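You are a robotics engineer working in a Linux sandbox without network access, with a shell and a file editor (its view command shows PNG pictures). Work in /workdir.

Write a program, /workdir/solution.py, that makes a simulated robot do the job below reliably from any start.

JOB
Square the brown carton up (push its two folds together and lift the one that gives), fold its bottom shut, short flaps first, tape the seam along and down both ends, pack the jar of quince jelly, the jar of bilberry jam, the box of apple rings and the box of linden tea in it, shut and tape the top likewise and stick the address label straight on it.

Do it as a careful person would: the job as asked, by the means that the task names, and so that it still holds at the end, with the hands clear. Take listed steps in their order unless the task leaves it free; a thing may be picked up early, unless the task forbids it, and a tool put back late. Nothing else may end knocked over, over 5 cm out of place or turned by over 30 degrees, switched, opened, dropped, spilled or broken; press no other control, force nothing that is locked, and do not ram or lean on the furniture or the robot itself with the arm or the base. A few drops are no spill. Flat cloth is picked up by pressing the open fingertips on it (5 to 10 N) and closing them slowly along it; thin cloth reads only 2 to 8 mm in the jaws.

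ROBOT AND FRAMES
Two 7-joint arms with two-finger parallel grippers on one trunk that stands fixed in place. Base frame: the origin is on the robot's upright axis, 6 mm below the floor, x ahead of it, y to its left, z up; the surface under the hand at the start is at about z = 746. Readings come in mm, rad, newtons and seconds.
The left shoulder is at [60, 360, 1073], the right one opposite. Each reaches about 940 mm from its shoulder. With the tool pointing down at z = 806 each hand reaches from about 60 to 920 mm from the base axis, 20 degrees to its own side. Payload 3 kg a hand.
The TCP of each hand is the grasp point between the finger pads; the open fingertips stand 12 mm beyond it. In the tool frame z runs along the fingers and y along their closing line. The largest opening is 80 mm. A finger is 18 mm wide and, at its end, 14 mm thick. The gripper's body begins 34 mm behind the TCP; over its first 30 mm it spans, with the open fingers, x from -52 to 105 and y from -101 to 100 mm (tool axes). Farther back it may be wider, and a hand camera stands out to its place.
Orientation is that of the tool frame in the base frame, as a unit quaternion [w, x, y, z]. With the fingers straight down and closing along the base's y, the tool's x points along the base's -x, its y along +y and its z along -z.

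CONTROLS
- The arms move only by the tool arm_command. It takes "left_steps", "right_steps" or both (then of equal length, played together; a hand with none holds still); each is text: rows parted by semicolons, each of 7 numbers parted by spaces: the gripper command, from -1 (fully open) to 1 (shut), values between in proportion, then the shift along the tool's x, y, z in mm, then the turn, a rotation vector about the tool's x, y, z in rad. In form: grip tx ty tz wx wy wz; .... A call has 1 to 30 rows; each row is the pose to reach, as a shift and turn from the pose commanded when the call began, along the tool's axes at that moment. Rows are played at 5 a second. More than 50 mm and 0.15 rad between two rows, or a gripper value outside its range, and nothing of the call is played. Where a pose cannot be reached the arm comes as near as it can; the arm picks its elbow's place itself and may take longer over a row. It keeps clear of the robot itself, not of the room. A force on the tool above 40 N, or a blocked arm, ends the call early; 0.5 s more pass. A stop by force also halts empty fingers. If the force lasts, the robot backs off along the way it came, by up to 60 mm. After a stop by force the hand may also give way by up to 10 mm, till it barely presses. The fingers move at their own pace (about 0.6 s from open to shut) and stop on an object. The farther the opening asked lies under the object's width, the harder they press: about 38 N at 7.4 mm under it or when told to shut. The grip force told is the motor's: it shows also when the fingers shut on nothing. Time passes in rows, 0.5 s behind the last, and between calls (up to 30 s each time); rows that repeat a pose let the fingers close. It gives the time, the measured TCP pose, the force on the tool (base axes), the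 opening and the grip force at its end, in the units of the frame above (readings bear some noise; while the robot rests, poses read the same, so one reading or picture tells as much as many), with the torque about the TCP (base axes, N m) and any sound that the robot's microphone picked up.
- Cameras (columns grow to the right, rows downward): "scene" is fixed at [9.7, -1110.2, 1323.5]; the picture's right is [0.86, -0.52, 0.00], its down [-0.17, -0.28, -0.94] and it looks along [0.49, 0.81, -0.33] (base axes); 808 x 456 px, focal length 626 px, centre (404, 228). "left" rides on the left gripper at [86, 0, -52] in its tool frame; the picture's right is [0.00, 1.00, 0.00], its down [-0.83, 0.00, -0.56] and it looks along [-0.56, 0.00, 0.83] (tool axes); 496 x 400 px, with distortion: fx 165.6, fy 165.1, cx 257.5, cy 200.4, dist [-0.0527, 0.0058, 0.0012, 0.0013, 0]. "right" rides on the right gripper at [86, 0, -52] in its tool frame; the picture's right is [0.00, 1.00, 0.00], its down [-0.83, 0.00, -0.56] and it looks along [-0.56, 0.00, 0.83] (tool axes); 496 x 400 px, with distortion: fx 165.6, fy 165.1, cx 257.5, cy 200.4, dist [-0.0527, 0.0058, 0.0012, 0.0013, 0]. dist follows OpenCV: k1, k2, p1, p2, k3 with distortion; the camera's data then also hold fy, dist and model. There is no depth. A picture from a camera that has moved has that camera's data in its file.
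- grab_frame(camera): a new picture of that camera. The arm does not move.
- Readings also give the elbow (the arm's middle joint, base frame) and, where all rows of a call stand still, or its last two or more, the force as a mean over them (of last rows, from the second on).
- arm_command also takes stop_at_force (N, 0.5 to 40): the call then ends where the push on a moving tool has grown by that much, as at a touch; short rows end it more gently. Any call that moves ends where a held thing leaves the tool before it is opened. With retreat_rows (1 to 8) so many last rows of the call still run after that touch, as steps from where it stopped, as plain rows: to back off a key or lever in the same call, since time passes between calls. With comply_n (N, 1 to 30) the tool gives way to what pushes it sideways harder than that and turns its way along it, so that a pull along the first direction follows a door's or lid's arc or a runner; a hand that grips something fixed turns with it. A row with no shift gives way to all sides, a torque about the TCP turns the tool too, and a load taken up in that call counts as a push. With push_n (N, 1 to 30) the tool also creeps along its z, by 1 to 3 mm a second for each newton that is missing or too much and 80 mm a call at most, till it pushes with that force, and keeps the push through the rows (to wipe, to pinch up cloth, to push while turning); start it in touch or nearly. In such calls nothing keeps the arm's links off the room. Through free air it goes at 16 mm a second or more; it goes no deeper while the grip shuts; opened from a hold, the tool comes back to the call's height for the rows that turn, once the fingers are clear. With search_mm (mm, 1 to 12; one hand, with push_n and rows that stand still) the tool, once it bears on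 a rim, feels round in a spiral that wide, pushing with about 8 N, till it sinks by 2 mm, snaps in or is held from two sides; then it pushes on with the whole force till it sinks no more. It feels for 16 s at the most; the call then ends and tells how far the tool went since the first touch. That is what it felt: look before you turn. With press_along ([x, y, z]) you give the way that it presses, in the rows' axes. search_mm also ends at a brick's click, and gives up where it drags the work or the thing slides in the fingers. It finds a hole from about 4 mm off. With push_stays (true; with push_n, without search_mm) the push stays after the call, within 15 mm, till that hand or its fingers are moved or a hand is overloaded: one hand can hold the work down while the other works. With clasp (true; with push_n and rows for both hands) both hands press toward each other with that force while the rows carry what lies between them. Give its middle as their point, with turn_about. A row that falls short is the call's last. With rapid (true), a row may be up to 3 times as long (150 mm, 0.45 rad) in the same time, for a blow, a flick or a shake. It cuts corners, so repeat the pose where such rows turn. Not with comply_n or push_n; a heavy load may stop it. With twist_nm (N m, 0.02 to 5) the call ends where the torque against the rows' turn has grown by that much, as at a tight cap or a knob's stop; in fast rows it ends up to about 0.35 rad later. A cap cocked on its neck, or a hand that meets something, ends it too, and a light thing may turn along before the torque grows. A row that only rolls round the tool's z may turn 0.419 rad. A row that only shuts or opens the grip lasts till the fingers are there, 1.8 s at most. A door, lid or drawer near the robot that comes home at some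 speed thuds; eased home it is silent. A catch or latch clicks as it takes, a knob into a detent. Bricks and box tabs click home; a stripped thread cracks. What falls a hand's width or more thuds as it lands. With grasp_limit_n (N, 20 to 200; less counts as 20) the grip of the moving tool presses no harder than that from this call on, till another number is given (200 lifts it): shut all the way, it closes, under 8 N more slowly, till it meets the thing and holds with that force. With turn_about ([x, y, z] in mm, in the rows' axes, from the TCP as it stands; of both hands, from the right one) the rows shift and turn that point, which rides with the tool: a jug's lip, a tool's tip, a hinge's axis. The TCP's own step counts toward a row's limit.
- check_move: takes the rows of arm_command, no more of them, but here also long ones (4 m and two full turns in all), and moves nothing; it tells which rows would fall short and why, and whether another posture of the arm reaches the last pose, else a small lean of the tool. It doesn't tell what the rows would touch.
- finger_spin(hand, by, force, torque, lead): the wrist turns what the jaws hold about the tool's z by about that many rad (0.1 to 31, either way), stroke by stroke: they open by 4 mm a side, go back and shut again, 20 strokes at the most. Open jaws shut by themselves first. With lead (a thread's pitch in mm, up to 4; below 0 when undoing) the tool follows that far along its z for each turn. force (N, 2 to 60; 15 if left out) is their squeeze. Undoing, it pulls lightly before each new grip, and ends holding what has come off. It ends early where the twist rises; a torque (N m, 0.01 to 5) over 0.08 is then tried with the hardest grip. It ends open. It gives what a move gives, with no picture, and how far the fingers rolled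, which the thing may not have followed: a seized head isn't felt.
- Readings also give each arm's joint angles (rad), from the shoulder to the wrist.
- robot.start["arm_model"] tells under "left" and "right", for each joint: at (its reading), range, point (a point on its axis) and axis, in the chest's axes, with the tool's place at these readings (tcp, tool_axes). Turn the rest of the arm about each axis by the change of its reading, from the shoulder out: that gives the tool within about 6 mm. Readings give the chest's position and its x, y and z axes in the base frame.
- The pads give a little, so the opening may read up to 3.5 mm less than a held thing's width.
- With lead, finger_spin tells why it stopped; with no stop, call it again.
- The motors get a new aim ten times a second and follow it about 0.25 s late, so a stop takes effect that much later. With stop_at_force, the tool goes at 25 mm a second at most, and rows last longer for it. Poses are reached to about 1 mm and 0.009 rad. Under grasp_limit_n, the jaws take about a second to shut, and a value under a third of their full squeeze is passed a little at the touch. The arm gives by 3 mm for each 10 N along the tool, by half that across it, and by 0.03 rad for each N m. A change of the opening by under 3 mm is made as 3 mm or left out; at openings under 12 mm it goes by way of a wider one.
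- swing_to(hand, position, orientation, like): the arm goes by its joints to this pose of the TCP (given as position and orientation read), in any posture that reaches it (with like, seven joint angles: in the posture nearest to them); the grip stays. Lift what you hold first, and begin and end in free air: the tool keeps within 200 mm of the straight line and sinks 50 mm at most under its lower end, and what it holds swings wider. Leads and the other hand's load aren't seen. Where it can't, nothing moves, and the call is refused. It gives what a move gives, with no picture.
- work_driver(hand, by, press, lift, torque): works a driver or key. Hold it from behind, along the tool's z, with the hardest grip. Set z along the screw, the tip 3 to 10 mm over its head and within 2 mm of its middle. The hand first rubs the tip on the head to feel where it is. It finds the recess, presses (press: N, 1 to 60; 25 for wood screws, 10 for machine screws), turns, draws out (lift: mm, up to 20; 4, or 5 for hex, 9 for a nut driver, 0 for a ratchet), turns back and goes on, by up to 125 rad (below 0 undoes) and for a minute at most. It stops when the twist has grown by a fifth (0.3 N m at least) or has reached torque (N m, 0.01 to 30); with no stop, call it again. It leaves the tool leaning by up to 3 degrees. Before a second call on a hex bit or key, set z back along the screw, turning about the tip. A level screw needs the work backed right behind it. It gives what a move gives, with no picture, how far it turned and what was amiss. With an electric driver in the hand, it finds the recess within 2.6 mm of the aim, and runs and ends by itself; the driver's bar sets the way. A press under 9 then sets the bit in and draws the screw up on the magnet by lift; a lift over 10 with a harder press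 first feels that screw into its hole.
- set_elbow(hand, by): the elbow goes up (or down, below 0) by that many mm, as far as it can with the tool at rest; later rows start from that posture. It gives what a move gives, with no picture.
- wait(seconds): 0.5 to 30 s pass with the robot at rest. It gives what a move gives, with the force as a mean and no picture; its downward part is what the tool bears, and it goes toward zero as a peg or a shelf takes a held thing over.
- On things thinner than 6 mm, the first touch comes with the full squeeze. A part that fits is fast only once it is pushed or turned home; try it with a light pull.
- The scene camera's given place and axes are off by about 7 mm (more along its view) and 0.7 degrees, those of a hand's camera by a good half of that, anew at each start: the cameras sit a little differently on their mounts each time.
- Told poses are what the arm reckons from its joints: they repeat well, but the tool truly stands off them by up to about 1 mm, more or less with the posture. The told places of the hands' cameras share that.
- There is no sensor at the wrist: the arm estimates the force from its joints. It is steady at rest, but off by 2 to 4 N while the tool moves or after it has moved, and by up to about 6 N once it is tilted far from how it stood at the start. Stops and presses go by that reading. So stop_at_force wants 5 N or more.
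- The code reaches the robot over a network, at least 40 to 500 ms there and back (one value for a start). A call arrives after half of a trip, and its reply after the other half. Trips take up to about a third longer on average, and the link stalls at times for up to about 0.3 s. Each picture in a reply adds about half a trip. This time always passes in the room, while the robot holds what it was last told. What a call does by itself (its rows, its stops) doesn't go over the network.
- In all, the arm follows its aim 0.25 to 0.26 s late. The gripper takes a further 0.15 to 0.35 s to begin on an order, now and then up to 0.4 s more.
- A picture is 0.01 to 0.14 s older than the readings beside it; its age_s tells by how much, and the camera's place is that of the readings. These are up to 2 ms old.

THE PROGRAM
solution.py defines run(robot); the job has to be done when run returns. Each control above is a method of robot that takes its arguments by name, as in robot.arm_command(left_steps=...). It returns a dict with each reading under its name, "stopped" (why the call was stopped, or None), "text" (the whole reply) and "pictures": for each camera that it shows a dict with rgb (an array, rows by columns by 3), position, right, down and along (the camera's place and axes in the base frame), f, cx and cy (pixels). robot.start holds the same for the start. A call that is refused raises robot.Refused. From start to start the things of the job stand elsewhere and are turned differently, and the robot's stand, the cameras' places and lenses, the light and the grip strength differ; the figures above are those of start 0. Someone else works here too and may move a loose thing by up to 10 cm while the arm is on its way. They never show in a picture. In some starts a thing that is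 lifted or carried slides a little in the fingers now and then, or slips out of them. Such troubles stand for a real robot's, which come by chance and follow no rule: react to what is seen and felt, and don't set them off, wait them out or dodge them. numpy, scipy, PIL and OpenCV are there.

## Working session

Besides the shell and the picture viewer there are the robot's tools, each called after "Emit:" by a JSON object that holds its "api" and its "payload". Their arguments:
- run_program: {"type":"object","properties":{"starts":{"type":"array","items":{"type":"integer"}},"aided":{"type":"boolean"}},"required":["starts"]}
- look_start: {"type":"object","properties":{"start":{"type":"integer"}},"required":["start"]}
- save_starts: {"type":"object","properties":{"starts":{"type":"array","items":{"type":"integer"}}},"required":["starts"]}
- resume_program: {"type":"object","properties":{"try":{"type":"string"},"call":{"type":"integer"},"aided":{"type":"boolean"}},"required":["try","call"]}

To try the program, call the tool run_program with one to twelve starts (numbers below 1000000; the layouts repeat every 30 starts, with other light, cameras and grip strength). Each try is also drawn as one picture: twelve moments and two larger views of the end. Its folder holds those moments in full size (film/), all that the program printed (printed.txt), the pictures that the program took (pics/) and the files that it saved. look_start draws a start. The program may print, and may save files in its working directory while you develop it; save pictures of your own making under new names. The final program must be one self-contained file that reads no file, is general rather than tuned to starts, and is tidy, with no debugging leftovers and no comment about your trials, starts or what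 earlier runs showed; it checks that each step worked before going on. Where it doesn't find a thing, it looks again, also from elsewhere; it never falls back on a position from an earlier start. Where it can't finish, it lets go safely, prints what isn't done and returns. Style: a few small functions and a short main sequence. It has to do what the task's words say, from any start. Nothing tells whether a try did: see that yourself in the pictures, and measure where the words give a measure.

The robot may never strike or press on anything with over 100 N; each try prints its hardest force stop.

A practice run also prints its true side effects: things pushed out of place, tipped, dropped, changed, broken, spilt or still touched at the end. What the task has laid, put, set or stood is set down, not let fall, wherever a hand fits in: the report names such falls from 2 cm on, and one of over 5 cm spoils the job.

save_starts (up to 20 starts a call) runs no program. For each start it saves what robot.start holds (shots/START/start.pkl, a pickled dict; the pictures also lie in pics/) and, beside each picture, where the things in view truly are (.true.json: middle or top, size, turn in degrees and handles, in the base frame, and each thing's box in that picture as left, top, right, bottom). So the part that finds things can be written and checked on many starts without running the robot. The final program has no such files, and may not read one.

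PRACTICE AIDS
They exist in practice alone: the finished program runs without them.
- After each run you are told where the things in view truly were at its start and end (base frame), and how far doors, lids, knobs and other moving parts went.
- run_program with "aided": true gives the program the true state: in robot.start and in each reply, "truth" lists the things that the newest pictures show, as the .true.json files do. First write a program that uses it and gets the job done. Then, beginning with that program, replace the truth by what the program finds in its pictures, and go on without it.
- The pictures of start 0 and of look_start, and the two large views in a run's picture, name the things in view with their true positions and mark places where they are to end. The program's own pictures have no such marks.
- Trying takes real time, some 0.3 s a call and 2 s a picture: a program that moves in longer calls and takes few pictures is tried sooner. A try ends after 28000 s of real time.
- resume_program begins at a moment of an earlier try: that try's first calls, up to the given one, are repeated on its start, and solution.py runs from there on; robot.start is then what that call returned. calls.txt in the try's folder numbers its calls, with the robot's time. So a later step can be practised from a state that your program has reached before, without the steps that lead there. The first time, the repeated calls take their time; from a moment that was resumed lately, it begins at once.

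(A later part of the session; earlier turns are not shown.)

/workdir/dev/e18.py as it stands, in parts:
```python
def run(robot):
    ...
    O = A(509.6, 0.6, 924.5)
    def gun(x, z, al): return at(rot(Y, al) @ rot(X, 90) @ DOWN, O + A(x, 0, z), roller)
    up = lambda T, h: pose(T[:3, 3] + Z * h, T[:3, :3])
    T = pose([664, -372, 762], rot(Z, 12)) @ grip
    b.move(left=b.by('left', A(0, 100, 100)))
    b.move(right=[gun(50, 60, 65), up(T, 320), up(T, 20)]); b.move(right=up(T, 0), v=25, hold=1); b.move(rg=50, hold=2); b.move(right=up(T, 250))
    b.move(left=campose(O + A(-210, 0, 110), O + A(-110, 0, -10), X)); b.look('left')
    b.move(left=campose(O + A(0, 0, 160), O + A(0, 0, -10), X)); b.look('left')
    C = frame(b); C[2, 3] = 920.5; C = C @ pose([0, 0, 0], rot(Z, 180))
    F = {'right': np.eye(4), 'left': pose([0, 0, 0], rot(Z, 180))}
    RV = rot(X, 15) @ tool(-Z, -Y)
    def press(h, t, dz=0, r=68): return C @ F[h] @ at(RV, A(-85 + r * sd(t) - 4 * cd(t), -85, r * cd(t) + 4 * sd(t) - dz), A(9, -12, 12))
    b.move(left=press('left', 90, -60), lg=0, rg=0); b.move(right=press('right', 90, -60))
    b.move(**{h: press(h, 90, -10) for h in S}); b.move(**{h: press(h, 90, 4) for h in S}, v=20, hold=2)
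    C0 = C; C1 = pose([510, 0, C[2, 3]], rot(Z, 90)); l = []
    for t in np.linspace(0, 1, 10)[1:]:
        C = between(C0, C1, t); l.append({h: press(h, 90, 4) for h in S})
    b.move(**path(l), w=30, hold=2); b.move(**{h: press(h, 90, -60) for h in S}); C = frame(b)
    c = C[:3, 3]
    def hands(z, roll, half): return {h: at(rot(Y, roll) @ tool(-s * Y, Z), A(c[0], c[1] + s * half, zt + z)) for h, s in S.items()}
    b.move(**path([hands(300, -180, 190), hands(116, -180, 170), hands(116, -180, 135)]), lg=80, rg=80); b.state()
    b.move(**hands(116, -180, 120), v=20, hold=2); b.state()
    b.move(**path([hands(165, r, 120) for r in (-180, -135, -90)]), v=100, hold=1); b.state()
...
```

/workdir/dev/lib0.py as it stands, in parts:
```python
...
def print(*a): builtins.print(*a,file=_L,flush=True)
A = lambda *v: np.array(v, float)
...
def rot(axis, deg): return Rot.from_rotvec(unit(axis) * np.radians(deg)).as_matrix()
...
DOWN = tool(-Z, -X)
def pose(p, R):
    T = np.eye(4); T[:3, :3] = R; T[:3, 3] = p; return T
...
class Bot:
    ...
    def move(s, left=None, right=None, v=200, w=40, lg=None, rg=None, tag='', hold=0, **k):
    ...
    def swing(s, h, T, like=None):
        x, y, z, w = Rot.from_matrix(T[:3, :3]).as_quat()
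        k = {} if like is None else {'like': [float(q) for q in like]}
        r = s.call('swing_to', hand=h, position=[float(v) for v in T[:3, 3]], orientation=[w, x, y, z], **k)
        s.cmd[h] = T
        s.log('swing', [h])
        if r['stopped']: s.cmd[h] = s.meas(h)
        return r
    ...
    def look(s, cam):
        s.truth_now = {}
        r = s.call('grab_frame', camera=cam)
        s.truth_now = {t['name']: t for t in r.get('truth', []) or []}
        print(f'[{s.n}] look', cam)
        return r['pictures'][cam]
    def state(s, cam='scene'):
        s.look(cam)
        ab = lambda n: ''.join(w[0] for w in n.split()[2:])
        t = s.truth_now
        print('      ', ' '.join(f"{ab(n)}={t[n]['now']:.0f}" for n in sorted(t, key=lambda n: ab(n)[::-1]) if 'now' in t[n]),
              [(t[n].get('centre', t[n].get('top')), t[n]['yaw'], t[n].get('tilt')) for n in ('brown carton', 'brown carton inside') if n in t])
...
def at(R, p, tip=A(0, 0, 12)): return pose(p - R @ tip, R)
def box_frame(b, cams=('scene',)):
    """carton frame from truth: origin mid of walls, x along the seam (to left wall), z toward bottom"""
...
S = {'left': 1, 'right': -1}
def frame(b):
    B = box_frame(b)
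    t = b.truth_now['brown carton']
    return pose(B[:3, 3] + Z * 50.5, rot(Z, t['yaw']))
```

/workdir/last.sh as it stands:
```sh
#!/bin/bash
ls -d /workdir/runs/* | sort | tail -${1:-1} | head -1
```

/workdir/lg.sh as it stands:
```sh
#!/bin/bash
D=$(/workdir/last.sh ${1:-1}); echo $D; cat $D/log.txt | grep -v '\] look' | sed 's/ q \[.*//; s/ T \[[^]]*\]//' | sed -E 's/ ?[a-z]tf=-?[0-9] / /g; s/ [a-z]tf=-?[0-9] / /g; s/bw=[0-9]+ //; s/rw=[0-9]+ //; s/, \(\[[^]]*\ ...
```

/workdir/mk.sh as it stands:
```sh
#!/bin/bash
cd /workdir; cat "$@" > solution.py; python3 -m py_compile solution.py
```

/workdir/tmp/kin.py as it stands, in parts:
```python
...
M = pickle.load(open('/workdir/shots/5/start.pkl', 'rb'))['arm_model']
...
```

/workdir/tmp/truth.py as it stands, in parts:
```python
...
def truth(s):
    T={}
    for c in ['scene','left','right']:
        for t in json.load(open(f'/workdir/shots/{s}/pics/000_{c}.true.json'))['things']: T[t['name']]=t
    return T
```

View /workdir/tmp/m.png

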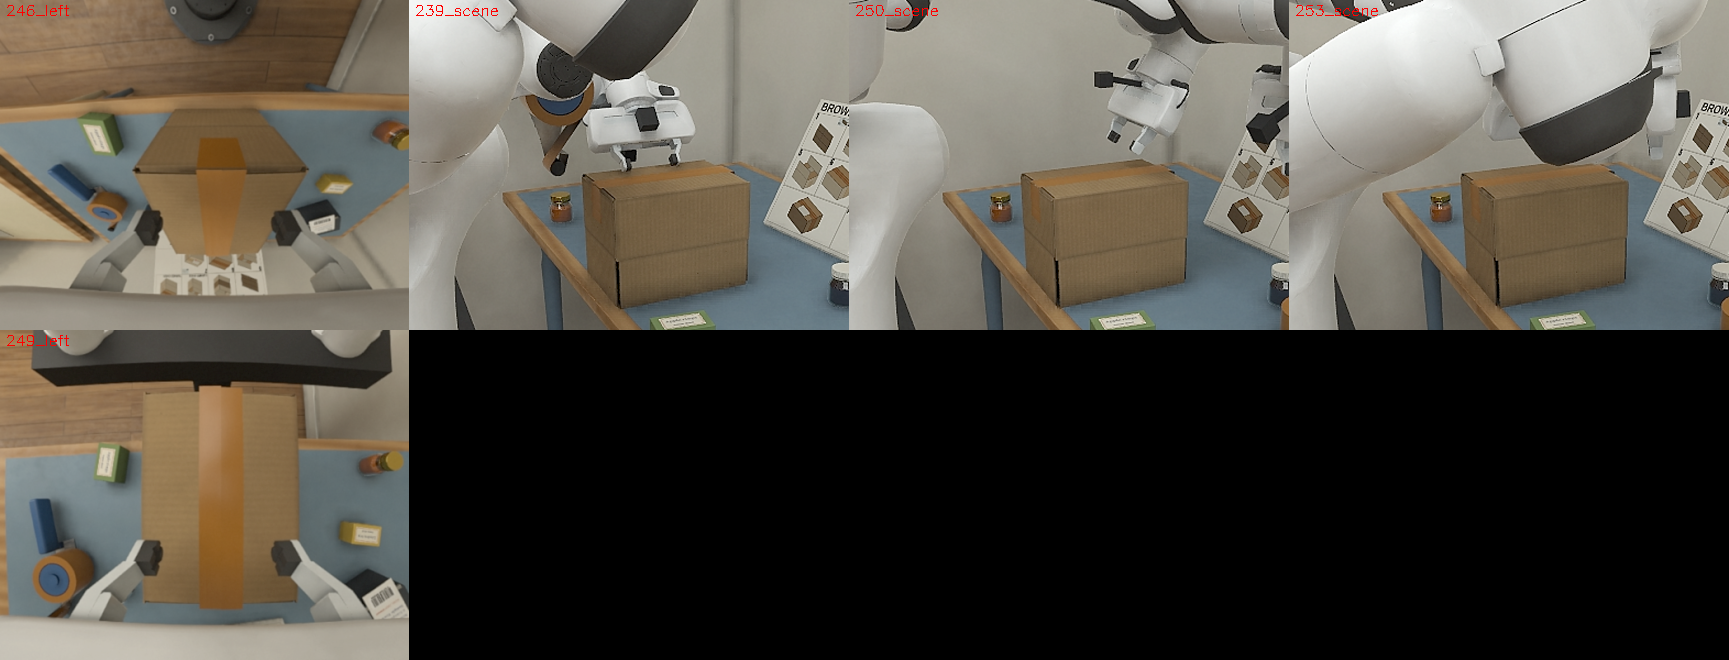

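```bash
cd /workdir && python3 - <<'E'
s=open('dev/e18.py').read()
i=s.index("    grip ="); j=s.index("    C = frame(b); C[2")
s=s[:i]+"    b.swing('left', pose([480, 200, 1050], DOWN), [0.3, 0, 0, 2.2, 0, 0.95, 0.3])\n"+s[j:]
s=s.replace("C = C @ pose([0, 0, 0], rot(Z, 180))","C = C @ pose([0, 0, 0], rot(Z, 90))").replace("C1 = pose([510, 0, C[2, 3]], rot(Z, 90))","C1 = pose([510, 0, C[2, 3]], rot(Z, 0))")
open('dev/e19.py','w').write(s)
E
./mk.sh dev/lib0.py dev/e19.py
```

```text
(no output)
```

Emit:
{"api": "resume_program", "payload": {"try": "028_start5", "call": 196, "aided": true}}

```text
start 5: the program ran to its end; ended at 431 s after 25 calls; force stops 0; side effects: none; picture: runs/029_start5/film.png
truly, at the start (base frame, mm): jar of quince jelly middle [427.0, 408.0, 764.0], turned 179.0 degrees; brown carton inside top [511.0, 136.0, 822.0], turned -88.0 degrees; jar of bilberry jam middle [736.0, -221.0, 764.0], turned 68.0 degrees; box of apple rings middle [432.0, -239.0, 753.0], turned -98.0 degrees; box of linden tea middle [600.0, 367.0, 751.0], turned 173.0 degrees; address label middle [751.0, 377.0, 808.0], turned -59.0 degrees; brown carton back bottom flap middle [469.0, -35.0, 745.0], turned to 0.0 degrees (shut 90.0, open 0.0); brown carton right bottom flap middle [475.0, -70.0, 738.0], turned to -0.0 degrees (shut 90.0, open 0.0); brown carton back wall middle [563.0, -31.0, 745.0], turned to 178.0 degrees (shut 90.0, open 0.0); brown carton right wall middle [565.0, -67.0, 738.0], turned to 2.0 degrees (shut 90.0, open 0.0); brown carton left bottom flap middle [464.0, 170.0, 742.0], turned to 0.0 degrees (shut 90.0, open 0.0); brown carton left wall middle [554.0, 173.0, 742.0], turned to 2.0 degrees (shut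 90.0, open 0.0); brown carton front bottom flap middle [462.0, 134.0, 735.0], turned to 0.0 degrees (shut 90.0, open 0.0); brown carton left top flap middle [644.0, 177.0, 742.0], turned to 0.0 degrees (shut 90.0, open 0.0); brown carton back top flap middle [657.0, -27.0, 745.0], turned to 0.0 degrees (shut 90.0, open 0.0); label feeder middle [773.0, 390.0, 771.0], turned -59.0 degrees
truly, at the end (base frame, mm): brown carton middle [595.0, -3.0, 791.0], turned -91.0 degrees; jar of quince jelly middle [427.0, 408.0, 764.0], turned 179.0 degrees; brown carton inside top [509.0, -1.0, 744.0], turned -91.0 degrees; jar of bilberry jam middle [736.0, -221.0, 764.0], turned 68.0 degrees; box of apple rings middle [431.0, -244.0, 753.0], turned -100.0 degrees; box of linden tea middle [600.0, 367.0, 751.0], turned 173.0 degrees; address label middle [751.0, 377.0, 808.0], turned -59.0 degrees; brown carton right top flap middle [502.0, -123.0, 878.0], turned to -0.0 degrees (shut 90.0, open 0.0); brown carton left top flap middle [508.0, 120.0, 878.0], turned to -0.0 degrees (shut 90.0, open 0.0); brown carton right wall middle [505.0, -123.0, 788.0], turned to 89.5 degrees (shut 90.0, open 0.0); brown carton left wall middle [511.0, 120.0, 788.0], turned to 89.5 degrees (shut 90.0, open 0.0); brown carton front top flap middle [592.0, -3.0, 884.0], turned to 0.0 degrees (shut 90.0, open 0.0); brown carton back top flap middle [419.0, 0.0, 879.0], turned to 0.8 degrees (shut 90.0, open 0.0); brown carton right bottom flap middle [507.0, -80.0, 741.0], turned to 89.7 degrees (shut 90.0, open 0.0); blue tape gun middle [661.0, -377.0, 762.0], turned 26.0 degrees; brown carton left bottom flap middle [512.0, 77.0, 741.0], turned to 89.6 degrees (shut 90.0, open 0.0)
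truly, parts that move: brown carton back bottom flap turns from 90 (shut) to 0 (open) degrees: 0 at the start, 0 to 88.7 on the way, 88.6 at the end; brown carton right bottom flap turns from 90 (shut) to 0 (open) degrees: -0 at the start, -0 to 89.7 on the way, 89.7 at the end; brown carton back wall turns from 90 (shut) to 0 (open) degrees: 178 at the start, 90.4 to 178 on the way, 90.5 at the end; brown carton right wall turns from 90 (shut) to 0 (open) degrees: 2 at the start, 2 to 89.6 on the way, 89.5 at the end; brown carton left bottom flap turns from 90 (shut) to 0 (open) degrees: 0 at the start, 0 to 89.6 on the way, 89.6 at the end; brown carton left wall turns from 90 (shut) to 0 (open) degrees: 2 at the start, 2 to 89.6 on the way, 89.5 at the end; brown carton front bottom flap turns from 90 (shut) to 0 (open) degrees: 0 at the start, 0 to 88.3 on the way, 88.3 at the end; brown carton left top flap turns from 90 (shut) to 0 (open) degrees: 0 at the start, 0 to 0 on the way, -0 at the end
```

```bash
cd /workdir && ./lg.sh; CROP=150,30,550,330 ./show.py -1 4 330 scene:-8: left:-1 right:-1
```

```text
/workdir/runs/029_start5
[1] t=381.6 swing 
 l [480.4, 200.2, 1049.9] err [ 0.4 0.2 -0.1] 0.4 F [0.3, 1.2, 1.8] gap 80.0 0.1
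 bbf=89 fbf=88 lbf=90 rbf=90 lw=90 [([510, -79, 870], 0, 90)]
box [509.5 7.6 869.4] [[-1, -0.003, 0.003], [0.003, -1, 0.001], [0.003, 0.001, 1]] 5 2.3
[3] t=384.8 
 l [430.2, 37.6, 998.1] err [ 0.1 1. -0.3] 0.3 F [-1, 1.6, -0.4] gap 0.0 31.5
 r [623.8, -396.6, 1012.6] err [-0.2 -0.1 0.1] 0.2 F [2.4, 0.9, 1.5] gap 0.0 29.5
[4] t=390.2 
 r [588.8, -21.7, 997.5] err [-0.1 -0.3 -0.9] 0.3 F [1.3, 1.2, -0.4] gap 0.0 29.6
[5] t=392.3 
 l [430.4, 36.4, 948.1] err [ 0.3 -0.2 -0.3] 0.3 F [-0.9, 1.9, -1] gap 0.0 31.8
 r [588.4, -21.7, 948.3] err [-0.5 -0.3 -0.1] 0.3 F [2.2, 2.1, 2.4] gap 0.0 29.6
[6] t=394.4 
 l [429.8, 36.3, 937.3] err [-0.3 -0.3 2.9] 0.3 F [-0.5, 3.9, 6.1] gap 0.0 31.3
 r [589.1, -21.9, 937.8] err [ 0.2 -0.5 3.4] 0.3 F [0.8, 0.9, 8.5] gap 0.0 29.8
[7] t=399.2 
 l [538.2, 79.3, 937.3] err [-0.8 -0.1 2.9] 0.3 F [-4.7, 0.5, 7.9] gap 0.0 31.9
 r [482.4, -79.7, 937.9] err [ 1.4 -0.3 3.5] 0.4 F [6.6, 2.8, 5.7] gap 0.0 29.5
[8] t=400.5 
 l [539.6, 79.4, 998.7] err [ 0.6 -0. 0.3] 0.3 F [-0.1, 1.3, 1.3] gap 0.0 31.6
 r [481.6, -80.7, 999.3] err [ 0.6 -1.3 0.9] 0.2 F [2.1, -0.1, -1.8] gap 0.0 29.5
 bbf=89 fbf=88 lbf=90 rbf=90 lw=90 [([424, -4, 870], -88, 90)]
box [510. -0.8 869.4] [[-0.041, 0.999, -0.002], [-0.999, -0.041, 0.003], [0.003, 0.002, 1]] 6 2.0
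[10] t=405.1 
 l [510.1, 146, 848.6] err [ 0.1 -0.2 -0.4] 0.0 F [-1.3, 1.2, 1.7] gap 79.6 0.1
 r [509.1, -148.4, 849.1] err [-0.9 -0.6 0.1] 0.1 F [-0.2, 0.1, 1.8] gap 80.0 0.1
 bbf=89 fbf=88 lbf=90 rbf=90 lw=90 [([424, -4, 870], -88, 90)]
[12] t=407.8 
 l [512.5, 135.6, 848.8] err [ 2.5 4.4 -0.2] 1.1 F [1.9, 7.6, 1.3] gap 80.0 1.7
 r [509.3, -135.9, 849.2] err [-0.7 -3.1 0.2] 0.6 F [-2.9, -7, 5.3] gap 80.0 0.1
 bbf=89 fbf=88 lbf=90 rbf=90 lw=90 [([424, -2, 870], -88, 90)]
[14] t=412.5 
 l [510.4, 135.4, 896.1] err [ 0.4 4.2 -1.9] 0.9 F [-1.4, 7.2, -1.5] gap 80.0 1.7
 r [510.9, -136.6, 898.3] err [ 0.9 -3.8 0.3] 0.7 F [0.8, -7.5, 4.1] gap 80.0 0.0
 bbf=89 fbf=88 lbf=90 rbf=90 lw=90 [([532, -3, 984], -90, 178)]
[16] t=417.4 
 l [509.3, 134.1, 822] err [-0.7 2.9 -1. ] 0.5 F [-2.6, 7.6, 0.4] gap 80.0 1.3
 r [511.3, -137.5, 822.6] err [ 1.3 -4.7 -0.4] 0.8 F [2.4, -7.5, 1.5] gap 80.0 0.1
 bbf=89 fbf=88 lbf=90 rbf=90 lw=90 [([597, -3, 801], -91, 89)]
box [509.8 -1.9 802. ] [[0.019, 1, -0.004], [1, -0.019, -0.01], [-0.01, -0.003, -1]] 7 2.3
[18] t=420.0 
 l [509.1, 134.1, 808.1] err [-0.9 2.9 1.1] 0.7 F [-2.5, 8.9, 5.7] gap 80.0 1.4
 r [511.5, -137.3, 808.3] err [ 1.5 -4.5 1.3] 1.0 F [1.8, -7.5, 6.5] gap 80.0 0.0
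 bbf=89 fbf=88 lbf=90 rbf=90 lw=90 [([597, -3, 788], -91, 90)]
[20] t=424.9 
 l [509.4, 201.6, 1033.4] err [-0.6 0.4 0.4] 0.0 F [-0.1, 0.4, 0.8] gap 79.6 0.2
 r [509.7, -203, 1032.8] err [-0.3 -0.2 -0.2] 0.2 F [-1.4, -1.6, 2.7] gap 80.0 0.1
 lbf=90 rbf=90 lw=90 [([595, -3, 791], -91, 92)]
box [507.8 -1.5 788. ] [[0.022, 1, 0], [0.999, -0.022, 0.028], [0.028, -0.001, -1]] 6 1.6
[22] t=429.2 
 l [509.7, 250.2, 1063.4] err [-0.3 0.2 0.4] 0.4 F [0.4, 1.4, 1] gap 79.6 0.0
 r [510.5, -250.1, 1063.7] err [ 0.5 -0.1 0.7] 0.3 F [1.3, 2.6, -0.8] gap 80.0 0.1
 lbf=90 rbf=90 lw=90 [([595, -3, 791], -91, 92)]
box [507.8 -1.5 788. ] [[0.022, 1, 0], [0.999, -0.022, 0.028], [0.028, -0.001, -1]] 6 1.6
```

View /workdir/tmp/m.png

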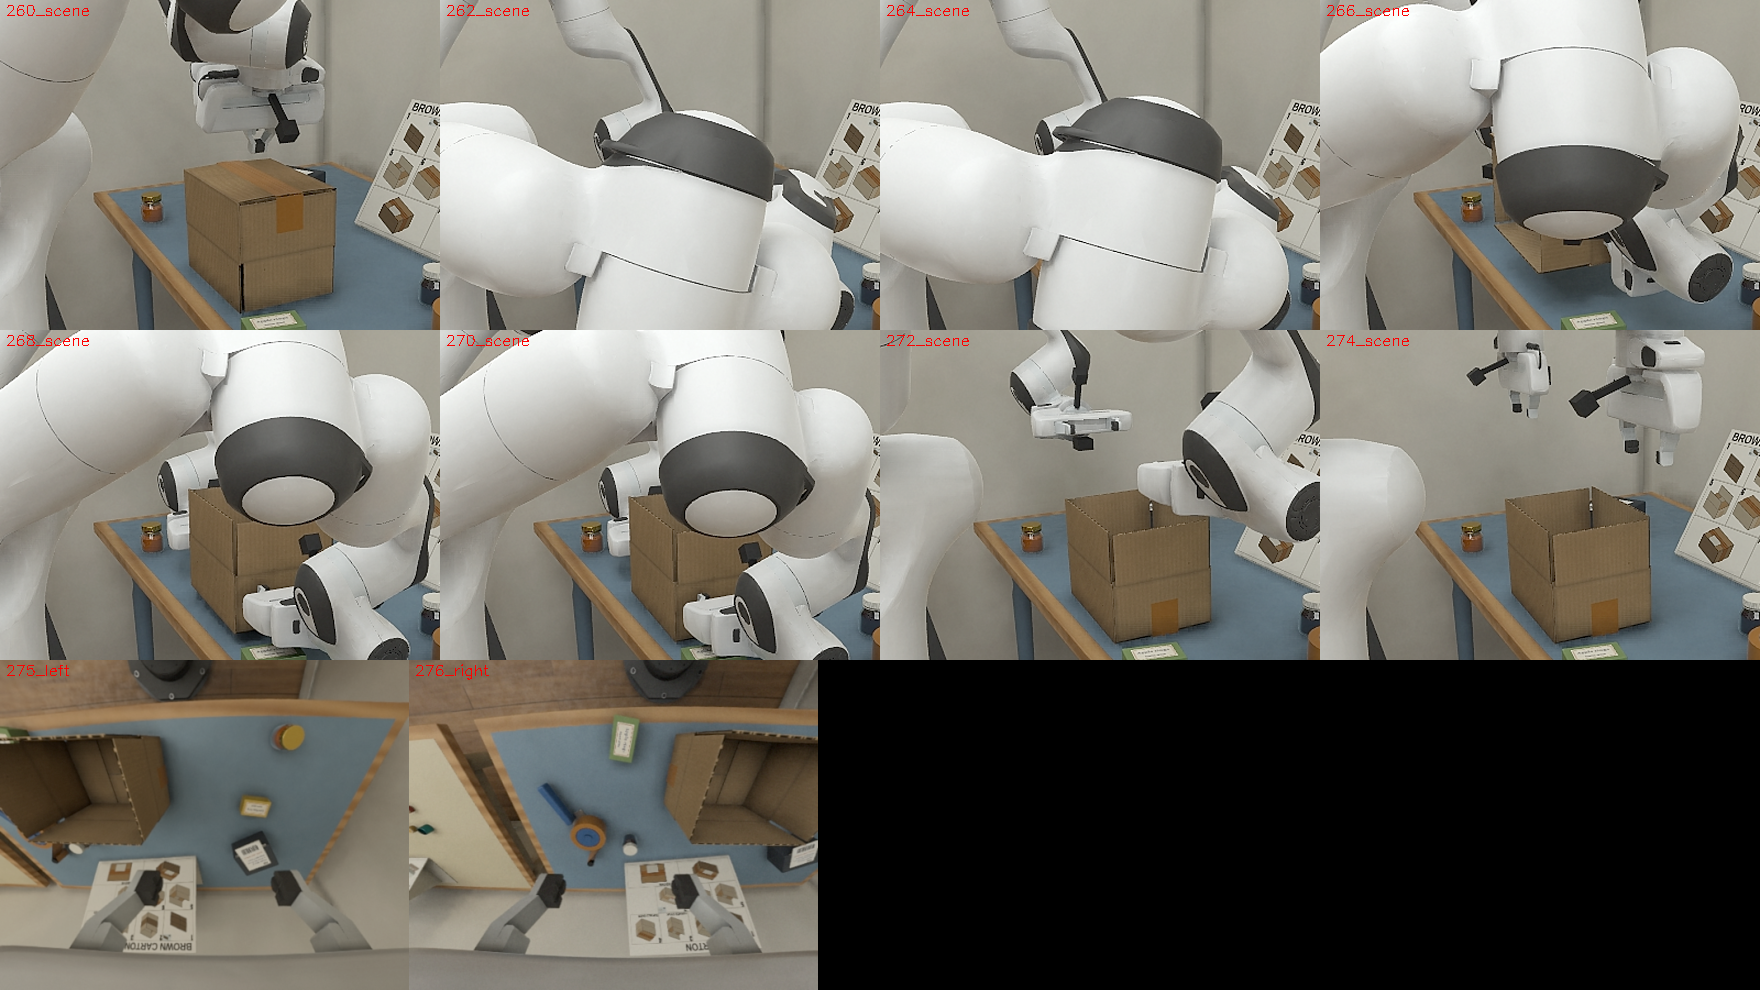

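```bash
cd /workdir && cat > dev/e20.py <<'E'
def run(robot):
    b = Bot(robot); zt = 733
    up = lambda T, h: pose(T[:3, 3] + Z * h, T[:3, :3])
    def fr(cam):
        B = box_frame(b, ('scene', cam))
        R = np.column_stack([B[:3, 1], B[:3, 0], -B[:3, 2]])
        return pose(B[:3, 3] - R[:, 2] * 46.5, R)      # floor of short flaps
    def pick(h, name, grip, mirror=0):
        b.look(h); t = b.truth[name]
        yaw = (t['yaw'] + 90 + 90 + 60 * S[h]) % 180 - 90 - 60 * S[h] if 'box' in name else -S[h] * 60
        T = pose([*t['centre'][:2], zt + grip], rot(Z, yaw) @ DOWN)
        b.move(**{h: [up(T, 230), up(T, 60)], h[0] + 'g': 80}); b.move(**{h: T}, v=80)
        b.move(**{h[0] + 'g': 0}, hold=3, grasp_limit_n=20); b.move(**{h: up(T, 230)})
    def tell(h):
        b.state(h); print([(n.split()[2], t['centre'], t['yaw'], t['tilt']) for n, t in b.truth_now.items() if n[:3] in ('box', 'jar')])
    for h, name, w in (('left', 'box of linden tea', 48), ('right', 'box of apple rings', 52)):
        s = -S[h]; g = h[0] + 'g'
        pick(h, name, 28); C = fr(h)
        T = C @ at(rot(X, 13 * s) @ DOWN, A(26, s * (30 - w / 2 * cd(13)), -2), A(0, -s * w / 2, 28))
        b.move(**{h: [up(T, 215)]}, hold=1); tell(h)
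        b.move(**{h: [up(T, 100)]}, v=50); b.move(**{h: [up(T, 10)]}, v=50); b.move(**{h: T}, v=20, hold=1); tell(h)
        b.move(**{g: w + 16}, hold=2); tell(h)
        P = lambda a, z: C @ at(DOWN, A(26, s * a, z))
        b.move(**{h: [up(T, 45), P(-13, 55)]}, v=60); b.move(**{g: 0}, hold=1); b.move(**{h: P(-13, 10)}, v=40, hold=1); tell(h)
        b.move(**{h: P(10, 10)}, v=25); b.move(**{g: 80}, hold=2); tell(h)
        b.move(**{h: [P(0, 12), P(0, 230), pose([510, S[h] * 250, zt + 300], DOWN)]}, v=120)
    for h, name, turn in (('left', 'jar of quince jelly', 0), ('right', 'jar of bilberry jam', 180)):
        g = h[0] + 'g'
        pick(h, name, 52); C = fr(h)
        T = C @ pose([0, 0, 0], rot(Z, turn)) @ pose([29, 0, 52 - 3], DOWN)
        b.move(**{h: [up(T, 215)]}, hold=1); tell(h)
        b.move(**{h: [up(T, 100)]}, v=50); b.move(**{h: [up(T, 10)]}, v=50); b.move(**{h: T}, v=20, hold=1)
        b.move(**{g: 64}, hold=2); b.move(**{h: up(T, 215)}, v=120); tell(h)
        b.move(**{h: [pose([510, S[h] * 150, zt + 300], rot(Z, -S[h] * turn / 2) @ DOWN), pose([510, S[h] * 250, zt + 300], DOWN)]})
    fr('left')
E
./mk.sh dev/lib0.py dev/e20.py
```

```text
(no output)
```

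Emit:
{"api": "resume_program", "payload": {"try": "029_start5", "call": 221, "aided": true}}

```text
start 5: the program ran to its end; ended at 439 s after 4 calls; force stops 1, the hardest at 45 N; side effects: parcel label is still touched; picture: runs/030_start5/film.png
truly, at the start (base frame, mm): jar of quince jelly middle [427.0, 408.0, 764.0], turned 179.0 degrees; brown carton inside top [511.0, 136.0, 822.0], turned -88.0 degrees; jar of bilberry jam middle [736.0, -221.0, 764.0], turned 68.0 degrees; box of apple rings middle [432.0, -239.0, 753.0], turned -98.0 degrees; box of linden tea middle [600.0, 367.0, 751.0], turned 173.0 degrees; address label middle [751.0, 377.0, 808.0], turned -59.0 degrees; brown carton back bottom flap middle [469.0, -35.0, 745.0], turned to 0.0 degrees (shut 90.0, open 0.0); brown carton right bottom flap middle [475.0, -70.0, 738.0], turned to -0.0 degrees (shut 90.0, open 0.0); brown carton back wall middle [563.0, -31.0, 745.0], turned to 178.0 degrees (shut 90.0, open 0.0); brown carton right wall middle [565.0, -67.0, 738.0], turned to 2.0 degrees (shut 90.0, open 0.0); brown carton left bottom flap middle [464.0, 170.0, 742.0], turned to 0.0 degrees (shut 90.0, open 0.0); brown carton left wall middle [554.0, 173.0, 742.0], turned to 2.0 degrees (shut 90.0, open 0.0); brown carton front bottom flap middle [462.0, 134.0, 735.0], turned to 0.0 degrees (shut 90.0, open 0.0); brown carton left top flap middle [644.0, 177.0, 742.0], turned to 0.0 degrees (shut 90.0, open 0.0); brown carton back top flap middle [657.0, -27.0, 745.0], turned to 0.0 degrees (shut 90.0, open 0.0); label feeder middle [773.0, 390.0, 771.0], turned -59.0 degrees
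truly, at the end (base frame, mm): brown carton middle [595.0, -3.0, 791.0], turned -91.0 degrees; jar of quince jelly middle [427.0, 408.0, 764.0], turned 179.0 degrees; brown carton inside top [509.0, -1.0, 744.0], turned -91.0 degrees; jar of bilberry jam middle [736.0, -221.0, 764.0], turned 68.0 degrees; box of apple rings middle [431.0, -244.0, 753.0], turned -100.0 degrees; box of linden tea middle [600.0, 367.0, 751.0], turned 173.0 degrees; address label middle [751.0, 377.0, 808.0], turned -59.0 degrees; label feeder middle [773.0, 390.0, 771.0], turned -59.0 degrees; brown carton right top flap middle [502.0, -123.0, 878.0], turned to -0.0 degrees (shut 90.0, open 0.0); brown carton left wall middle [511.0, 120.0, 788.0], turned to 89.5 degrees (shut 90.0, open 0.0); brown carton left top flap middle [508.0, 120.0, 878.0], turned to -0.0 degrees (shut 90.0, open 0.0); brown carton right wall middle [505.0, -123.0, 788.0], turned to 89.5 degrees (shut 90.0, open 0.0); brown carton left bottom flap middle [512.0, 77.0, 741.0], turned to 89.6 degrees (shut 90.0, open 0.0); brown carton front top flap middle [592.0, -3.0, 884.0], turned to 0.0 degrees (shut 90.0, open 0.0); brown carton back top flap middle [419.0, 0.0, 879.0], turned to 0.8 degrees (shut 90.0, open 0.0); brown carton right bottom flap middle [507.0, -80.0, 741.0], turned to 89.7 degrees (shut 90.0, open 0.0)
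truly, parts that move: brown carton back bottom flap turns from 90 (shut) to 0 (open) degrees: 0 at the start, 0 to 88.7 on the way, 88.6 at the end; brown carton right bottom flap turns from 90 (shut) to 0 (open) degrees: -0 at the start, -0 to 89.7 on the way, 89.7 at the end; brown carton back wall turns from 90 (shut) to 0 (open) degrees: 178 at the start, 90.4 to 178 on the way, 90.5 at the end; brown carton right wall turns from 90 (shut) to 0 (open) degrees: 2 at the start, 2 to 89.6 on the way, 89.5 at the end; brown carton left bottom flap turns from 90 (shut) to 0 (open) degrees: 0 at the start, 0 to 89.6 on the way, 89.6 at the end; brown carton left wall turns from 90 (shut) to 0 (open) degrees: 2 at the start, 2 to 89.6 on the way, 89.5 at the end; brown carton front bottom flap turns from 90 (shut) to 0 (open) degrees: 0 at the start, 0 to 88.3 on the way, 88.3 at the end; brown carton left top flap turns from 90 (shut) to 0 (open) degrees: 0 at the start, 0 to 0 on the way, -0 at the end
```

```bash
cd /workdir && ./lg.sh | grep -v '^\[[0-9]*\] t=[0-9.]* $' | cut -c1-170; CROP=150,30,550,330 ./show.py -1 5 270 left:-10: right:-10:
```

```text
/workdir/runs/030_start5
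 l [599.2, 368.2, 821.8] err [-0.8 1.2 0.8] 0.3 F [-0.4, 1.8, 1.6] gap 79.6 0.1
[3] t=437.8 STOP stopped in row 4 (left hand): the force on the tool passed its limit at 45 N (the readings are from after the stop); the commanded pose is now the measur
 l [599.6, 369, 772.9] err [-0.4 2. 11.9] 0.3 F [0.9, 1.2, -0.2] gap 79.6 0.2
 lbf=90 rbf=90 lw=90 [([595, -3, 791], -91, 92)]
```

View /workdir/tmp/m.png

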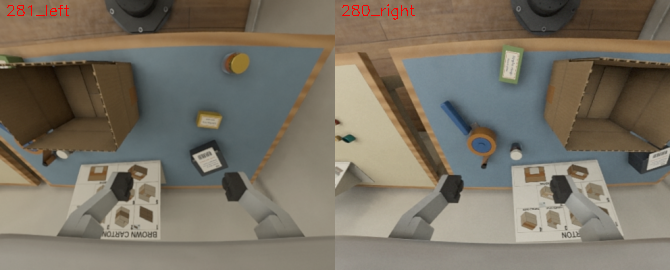

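```bash
cd /workdir && sed -i "s/T = pose(\[\*t\['centre'\]\[:2\], zt + grip\], rot(Z, yaw) @ DOWN)/T = pose([*t['centre'][:2], zt + grip], rot(Y, -13 if 'tea' in name else 0) @ rot(Z, yaw) @ DOWN)/" dev/e20.py && sed -i "s/else -S\[h\] \* 60/else {'left': 0, 'right': 100}[h]/" dev/e20.py && ./mk.sh dev/lib0.py dev/e20.py
```

```text
(no output)
```

Emit:
{"api": "resume_program", "payload": {"try": "029_start5", "call": 221, "aided": true}}

```text
start 5: the program ran to its end; ended at 515 s after 42 calls; force stops 1, the hardest at 58 N; side effects: parcel apple is still touched; picture: runs/031_start5/film.png
truly, at the start (base frame, mm): jar of quince jelly middle [427.0, 408.0, 764.0], turned 179.0 degrees; brown carton inside top [511.0, 136.0, 822.0], turned -88.0 degrees; jar of bilberry jam middle [736.0, -221.0, 764.0], turned 68.0 degrees; box of apple rings middle [432.0, -239.0, 753.0], turned -98.0 degrees; box of linden tea middle [600.0, 367.0, 751.0], turned 173.0 degrees; address label middle [751.0, 377.0, 808.0], turned -59.0 degrees; brown carton back bottom flap middle [469.0, -35.0, 745.0], turned to 0.0 degrees (shut 90.0, open 0.0); brown carton right bottom flap middle [475.0, -70.0, 738.0], turned to -0.0 degrees (shut 90.0, open 0.0); brown carton back wall middle [563.0, -31.0, 745.0], turned to 178.0 degrees (shut 90.0, open 0.0); brown carton right wall middle [565.0, -67.0, 738.0], turned to 2.0 degrees (shut 90.0, open 0.0); brown carton left bottom flap middle [464.0, 170.0, 742.0], turned to 0.0 degrees (shut 90.0, open 0.0); brown carton left wall middle [554.0, 173.0, 742.0], turned to 2.0 degrees (shut 90.0, open 0.0); brown carton front bottom flap middle [462.0, 134.0, 735.0], turned to 0.0 degrees (shut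 90.0, open 0.0); brown carton left top flap middle [644.0, 177.0, 742.0], turned to 0.0 degrees (shut 90.0, open 0.0); brown carton back top flap middle [657.0, -27.0, 745.0], turned to 0.0 degrees (shut 90.0, open 0.0); label feeder middle [773.0, 390.0, 771.0], turned -59.0 degrees
truly, at the end (base frame, mm): brown carton middle [591.0, -15.0, 786.0], turned -91.0 degrees; jar of quince jelly middle [427.0, 408.0, 764.0], turned 179.0 degrees; brown carton inside top [503.0, -13.0, 743.0], turned -91.0 degrees; jar of bilberry jam middle [736.0, -221.0, 764.0], turned 68.0 degrees; box of apple rings middle [528.0, 14.0, 761.0], turned -89.0 degrees; box of linden tea middle [530.0, -85.0, 760.0], turned -91.0 degrees; brown carton front bottom flap middle [546.0, -14.0, 735.0], turned to 88.4 degrees (shut 90.0, open 0.0); brown carton right bottom flap middle [501.0, -93.0, 741.0], turned to 89.7 degrees (shut 90.0, open 0.0); brown carton back bottom flap middle [459.0, -14.0, 738.0], turned to 88.6 degrees (shut 90.0, open 0.0); brown carton left bottom flap middle [505.0, 65.0, 741.0], turned to 89.6 degrees (shut 90.0, open 0.0); brown carton front top flap middle [594.0, -15.0, 879.0], turned to 0.0 degrees (shut 90.0, open 0.0); brown carton right wall middle [502.0, -136.0, 788.0], turned to 89.4 degrees (shut 90.0, open 0.0); brown carton back wall middle [417.0, -13.0, 791.0], turned to 90.6 degrees (shut 90.0, open 0.0); brown carton left wall middle [506.0, 108.0, 788.0], turned to 89.4 degrees (shut 90.0, open 0.0); brown carton right top flap middle [504.0, -136.0, 878.0], turned to -0.0 degrees (shut 90.0, open 0.0); brown carton back top flap middle [420.0, -13.0, 884.0], turned to 0.3 degrees (shut 90.0, open 0.0)
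truly, parts that move: brown carton back bottom flap turns from 90 (shut) to 0 (open) degrees: 0 at the start, 0 to 88.6 on the way, 88.6 at the end; brown carton right bottom flap turns from 90 (shut) to 0 (open) degrees: -0 at the start, -0 to 89.7 on the way, 89.7 at the end; brown carton back wall turns from 90 (shut) to 0 (open) degrees: 178 at the start, 90.5 to 178 on the way, 90.6 at the end; brown carton right wall turns from 90 (shut) to 0 (open) degrees: 2 at the start, 2 to 89.5 on the way, 89.4 at the end; brown carton left bottom flap turns from 90 (shut) to 0 (open) degrees: 0 at the start, 0 to 89.6 on the way, 89.6 at the end; brown carton left wall turns from 90 (shut) to 0 (open) degrees: 2 at the start, 2 to 89.5 on the way, 89.4 at the end; brown carton front bottom flap turns from 90 (shut) to 0 (open) degrees: 0 at the start, 0 to 88.4 on the way, 88.4 at the end; brown carton left top flap turns from 90 (shut) to 0 (open) degrees: 0 at the start, 0 to 0 on the way, -0 at the end
```

```bash
cd /workdir && ./lg.sh | grep -v '^\[[0-9]*\] t=[0-9.]* $' | cut -c1-170; CROP=150,30,550,330 ./show.py -1 5 270 left:-10: right:-10:
```

```text
/workdir/runs/031_start5
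 l [599.9, 368.3, 821.1] err [-0.1 1.3 0.1] 0.2 F [0.1, 2.2, 1] gap 79.6 0.0
 l [599.1, 368.2, 761.5] err [-0.9 1.2 0.5] 0.2 F [1.5, 1.3, -1.4] gap 79.6 0.0
 l [599, 368.4, 761.4] err [-1. 1.4 0.4] 0.2 F [1.3, 1.1, -1.9] gap 50.3 19.8
 l [599.3, 367.8, 990] err [-0.7 0.8 -1. ] 0.4 F [0.3, 1.7, -2.1] gap 50.3 19.7
 rbf=90 lw=90 [([595, -3, 791], -91, 92)]
 lw=90 [([595, -3, 791], -91, 92)]
box [507.7 -1.8 788.1] [[0.021, 1, -0.001], [0.999, -0.021, 0.026], [0.026, -0.001, -1]] 5 1.8
 l [534.3, -25.5, 986.6] err [ 0.7 0.6 -1.4] 0.3 F [0.3, 1.9, -1.2] gap 50.3 20.0
 fbf=88 rbf=90 lw=90 [([595, -3, 791], -91, 92)]
[('quince', [427, 408, 764], 179, 0), ('bilberry', [736, -221, 764], 68, 0), ('apple', [431, -244, 753], -100, 0), ('linden', [535, -29, 977], -92, 26)]
 l [534.2, -25.2, 871.5] err [ 0.6 0.9 -1.5] 0.4 F [-0.7, 1.4, -0.7] gap 50.3 19.8
 l [533.7, -24.6, 781.4] err [ 0.1 1.5 -1.6] 0.4 F [1.1, 1.5, 0.1] gap 50.3 19.4
 l [534.9, -25, 773.8] err [1.3 1.1 0.8] 0.5 F [0.6, 0.4, 3.5] gap 49.9 18.5
 bbf=89 fbf=88 lbf=90 rbf=90 lw=90 [([596, -3, 788], -91, 90)]
[('quince', [427, 408, 764], 179, 0), ('bilberry', [736, -221, 764], 68, 0), ('apple', [431, -244, 753], -100, 0), ('linden', [536, -28, 764], -91, 25)]
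 l [534, -24.6, 771.7] err [ 0.4 1.5 -1.3] 0.5 F [0.7, 0.1, 0.5] gap 64.0 0.0
 bbf=89 fbf=88 lbf=90 rbf=90 lw=89 [([596, -3, 789], -91, 91)]
[('quince', [427, 408, 764], 179, 0), ('bilberry', [736, -221, 764], 68, 0), ('apple', [431, -244, 753], -100, 0), ('linden', [536, -34, 761], -91, 10)]
 l [533.5, 12.3, 808.4] err [ 0.1 1.7 -0.9] 0.1 F [0.8, 1, 0.9] gap 64.0 0.1
 l [533.6, 12.4, 808.3] err [ 0.2 1.8 -1. ] 0.3 F [1.1, 1.1, 0.9] gap 0.0 22.9
 l [538.5, 11.5, 768.6] err [3.9 0.9 4.3] 0.5 F [-0.9, 3.1, -0.4] gap 0.0 22.8
 ## the left forearm leant on something, up to 31 N | hardest press of base, trunk or arm so far: 31 N
 bbf=89 fbf=88 lbf=90 rbf=90 lw=89 [([593, -3, 791], -91, 92)]
[('quince', [427, 408, 764], 179, 0), ('bilberry', [736, -221, 764], 68, 0), ('apple', [431, -244, 753], -100, 0), ('linden', [534, -34, 761], -91, 10)]
 l [539, -11, 768.5] err [4.9 1.4 4.2] 0.6 F [-0.8, 1.3, -0.3] gap 0.0 22.4
 ## the left forearm leant on something, up to 36 N | hardest press of base, trunk or arm so far: 36 N
 l [538.2, -11.8, 768.6] err [4.1 0.6 4.3] 0.6 F [-1, 1.3, -0.3] gap 80.0 0.1
 ## the left forearm leant on something, up to 35 N | hardest press of base, trunk or arm so far: 36 N
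 bbf=89 fbf=88 lbf=90 rbf=90 lw=89 [([593, -25, 791], -92, 92)]
[('quince', [427, 408, 764], 179, 0), ('bilberry', [736, -221, 764], 68, 0), ('apple', [431, -244, 753], -100, 0), ('linden', [532, -94, 762], -92, 2)]
 l [510.1, 251, 1032.2] err [ 0.1 1. -0.8] 0.3 F [0.2, 2.3, -0.5] gap 80.0 0.2
 ## the left forearm leant on something, up to 33 N | hardest press of base, trunk or arm so far: 36 N
 r [431.5, -244.6, 820.5] err [ 0.5 -0.6 -0.5] 0.5 F [0, 2.4, -1.5] gap 80.0 0.0
 ## hardest press of base, trunk or arm so far: 36 N
 r [431.4, -244.6, 759.6] err [ 0.4 -0.6 -1.4] 0.5 F [2.6, 2.7, 0.2] gap 80.0 0.1
 ## hardest press of base, trunk or arm so far: 36 N
 r [431.3, -244.5, 760.2] err [ 0.3 -0.5 -0.8] 0.4 F [2.6, 3, 1] gap 51.1 20.2
 ## hardest press of base, trunk or arm so far: 36 N
 r [430.7, -244.6, 990.9] err [-0.3 -0.6 -0.1] 0.4 F [-0.9, 1.8, -2.7] gap 51.1 19.9
 ## hardest press of base, trunk or arm so far: 36 N
 bbf=89 rbf=90 lw=89 [([591, -15, 786], -91, 88)]
 bbf=89 rbf=90 lw=89 [([591, -15, 786], -91, 88)]
box [504. -14.4 788. ] [[0.016, 1, -0.002], [0.999, -0.016, -0.032], [-0.032, -0.001, -0.999]] 6 2.5
 r [528.7, 9.3, 986.4] err [-1.1 0.5 -0.4] 0.3 F [2.3, 1.1, -0.6] gap 51.1 20.4
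 ## hardest press of base, trunk or arm so far: 36 N
 fbf=88 lbf=90 lw=89 [([591, -15, 786], -91, 88)]
[('quince', [427, 408, 764], 179, 0), ('bilberry', [736, -221, 764], 68, 0), ('apple', [528, 10, 980], -91, 13), ('linden', [530, -86, 760], -91, 2)]
 r [529.3, 8.7, 872.1] err [-0.5 -0.1 0.3] 0.3 F [0.5, 3.1, -0.4] gap 51.1 20.2
 ## hardest press of base, trunk or arm so far: 36 N
 r [529.1, 9.3, 781.3] err [-0.7 0.5 -0.5] 0.3 F [0.3, 2.8, 0.1] gap 51.1 20.2
 ## hardest press of base, trunk or arm so far: 36 N
 r [529.5, 9, 771.8] err [-0.3 0.2 0. ] 0.3 F [1.2, 3.1, 0.3] gap 51.1 20.1
 ## hardest press of base, trunk or arm so far: 36 N
 bbf=89 fbf=88 lbf=90 rbf=90 lw=89 [([591, -15, 786], -91, 88)]
[('quince', [427, 408, 764], 179, 0), ('bilberry', [736, -221, 764], 68, 0), ('apple', [529, 10, 765], -91, 13), ('linden', [530, -86, 760], -91, 2)]
 r [529.5, 9.1, 771.9] err [-0.3 0.3 0.1] 0.3 F [1.3, 3.2, 1] gap 67.9 0.1
 ## hardest press of base, trunk or arm so far: 36 N
 bbf=89 fbf=88 lbf=90 rbf=90 lw=89 [([591, -15, 786], -91, 88)]
[('quince', [427, 408, 764], 179, 0), ('bilberry', [736, -221, 764], 68, 0), ('apple', [529, 12, 761], -91, 7), ('linden', [530, -86, 760], -91, 2)]
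 r [530.2, -27.7, 808.2] err [-0.2 0.1 0.5] 0.3 F [2.2, 3.9, 0.7] gap 67.9 0.0
 ## hardest press of base, trunk or arm so far: 36 N
 r [530.5, -27.8, 807.8] err [0.1 0. 0.1] 0.4 F [2.3, 3.9, 0.5] gap 0.0 0.0
 ## hardest press of base, trunk or arm so far: 36 N
[41] t=513.9 STOP stopped in row 7 (right hand): the force on the tool passed its limit at 58 N (the readings are from after the stop); the commanded pose is now the meas
 r [531.2, -28, 788.8] err [ 2.3 -0.1 26.1] 1.4 F [1.5, -0.5, 5.4] gap 0.0 0.0
 ## hardest press of base, trunk or arm so far: 36 N
 bbf=89 fbf=88 lbf=90 rbf=90 lw=89 [([591, -15, 786], -91, 88)]
```

View /workdir/tmp/m.png

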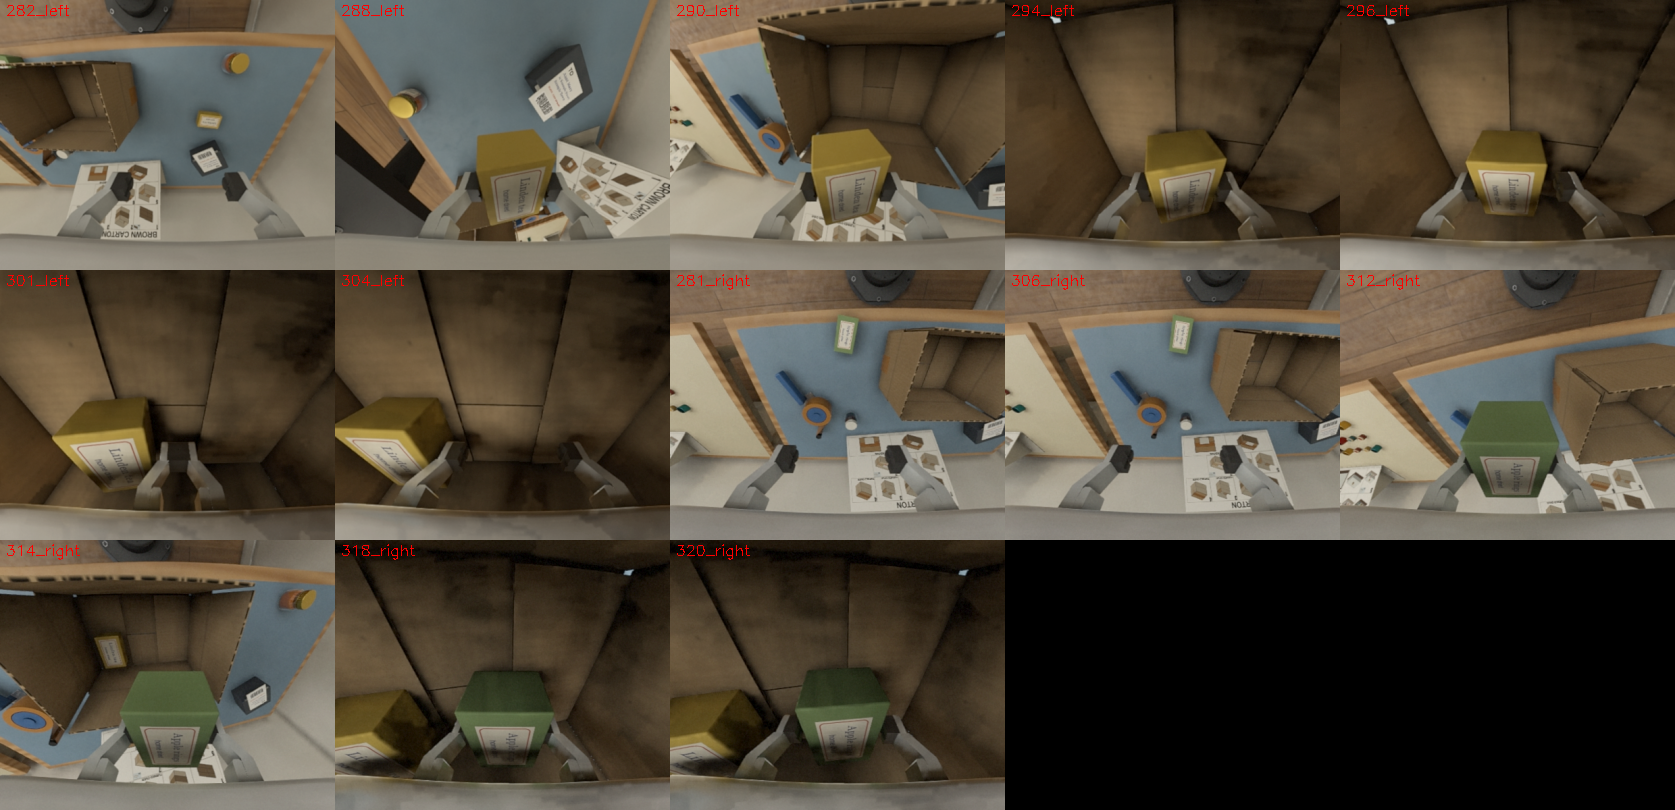

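```bash
cd /workdir && grep -o '^ *[lr] \[[^]]*\]\| q \[.*' runs/031_start5/log.txt | paste - - | sed -n '8,14p;22,27p'; cat > tmp/k2.py <<'E'
from kin import *
for h in ('left','right'):
    print(h, {k:np.round(v,3).tolist() for k,v in M[h].items() if not isinstance(v,str)})
E
cd tmp; python3 k2.py; ls ../runs/031_start5/film
```

```text
      l [534.9, -25.0, 773.8]	 q [0.5, 0.65, 0.17, 2.06, 0.21, 0.3, 0.41]
      l [534.0, -24.6, 771.7]	 q [0.5, 0.65, 0.17, 2.06, 0.21, 0.29, 0.41]
      l [533.5, 12.3, 808.4]	 q [0.69, 0.53, -0.06, 2.08, 0.03, 0.51, 0.6]
      l [533.6, 12.4, 808.3]	 q [0.69, 0.53, -0.06, 2.08, 0.03, 0.51, 0.6]
      l [538.5, 11.5, 768.6]	 q [0.69, 0.63, -0.05, 2.05, 0.04, 0.43, 0.59]
      l [539.0, -11.0, 768.5]	 q [0.71, 0.66, -0.05, 1.99, 0.03, 0.46, 0.63]
      l [538.2, -11.8, 768.6]	 q [0.72, 0.66, -0.05, 2.0, 0.03, 0.46, 0.63]
      r [529.1, 9.3, 781.3]	 q [1.17, 0.69, -0.51, 2.01, 1.01, 0.59, -0.08]
      r [529.5, 9.0, 771.8]	 q [1.18, 0.72, -0.52, 2.0, 1.04, 0.59, -0.1]
      r [529.5, 9.1, 771.9]	 q [1.18, 0.72, -0.52, 2.0, 1.04, 0.59, -0.1]
      r [530.2, -27.7, 808.2]	 q [1.33, 0.68, -0.72, 2.05, 0.73, 0.71, 0.14]
      r [530.5, -27.8, 807.8]	 q [1.33, 0.69, -0.72, 2.05, 0.73, 0.71, 0.14]
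      r [531.2, -28.0, 788.8]	 q [1.28, 0.71, -0.66, 2.05, 0.78, 0.66, 0.1]
00_430s.png
01_430s.png
02_444s.png
03_444s.png
04_469s.png
05_469s.png
06_490s.png
07_490s.png
08_514s.png
09_514s.png
10_515s.png
11_515s.pngTraceback (most recent call last):
  File "/workdir/tmp/k2.py", line 3, in <module>
    print(h, {k:np.round(v,3).tolist() for k,v in M[h].items() if not isinstance(v,str)})
                ~~~~~~~~^^^^^
    return _wrapfunc(a, 'round', decimals=decimals, out=out)
    return _wrapit(obj, method, *args, **kwds)
    result = getattr(arr, method)(*args, **kwds)
numpy._core._exceptions._UFuncOutputCastingError: Cannot cast ufunc 'multiply' output from dtype('float64') to dtype('bool') with casting rule 'same_kind'
```

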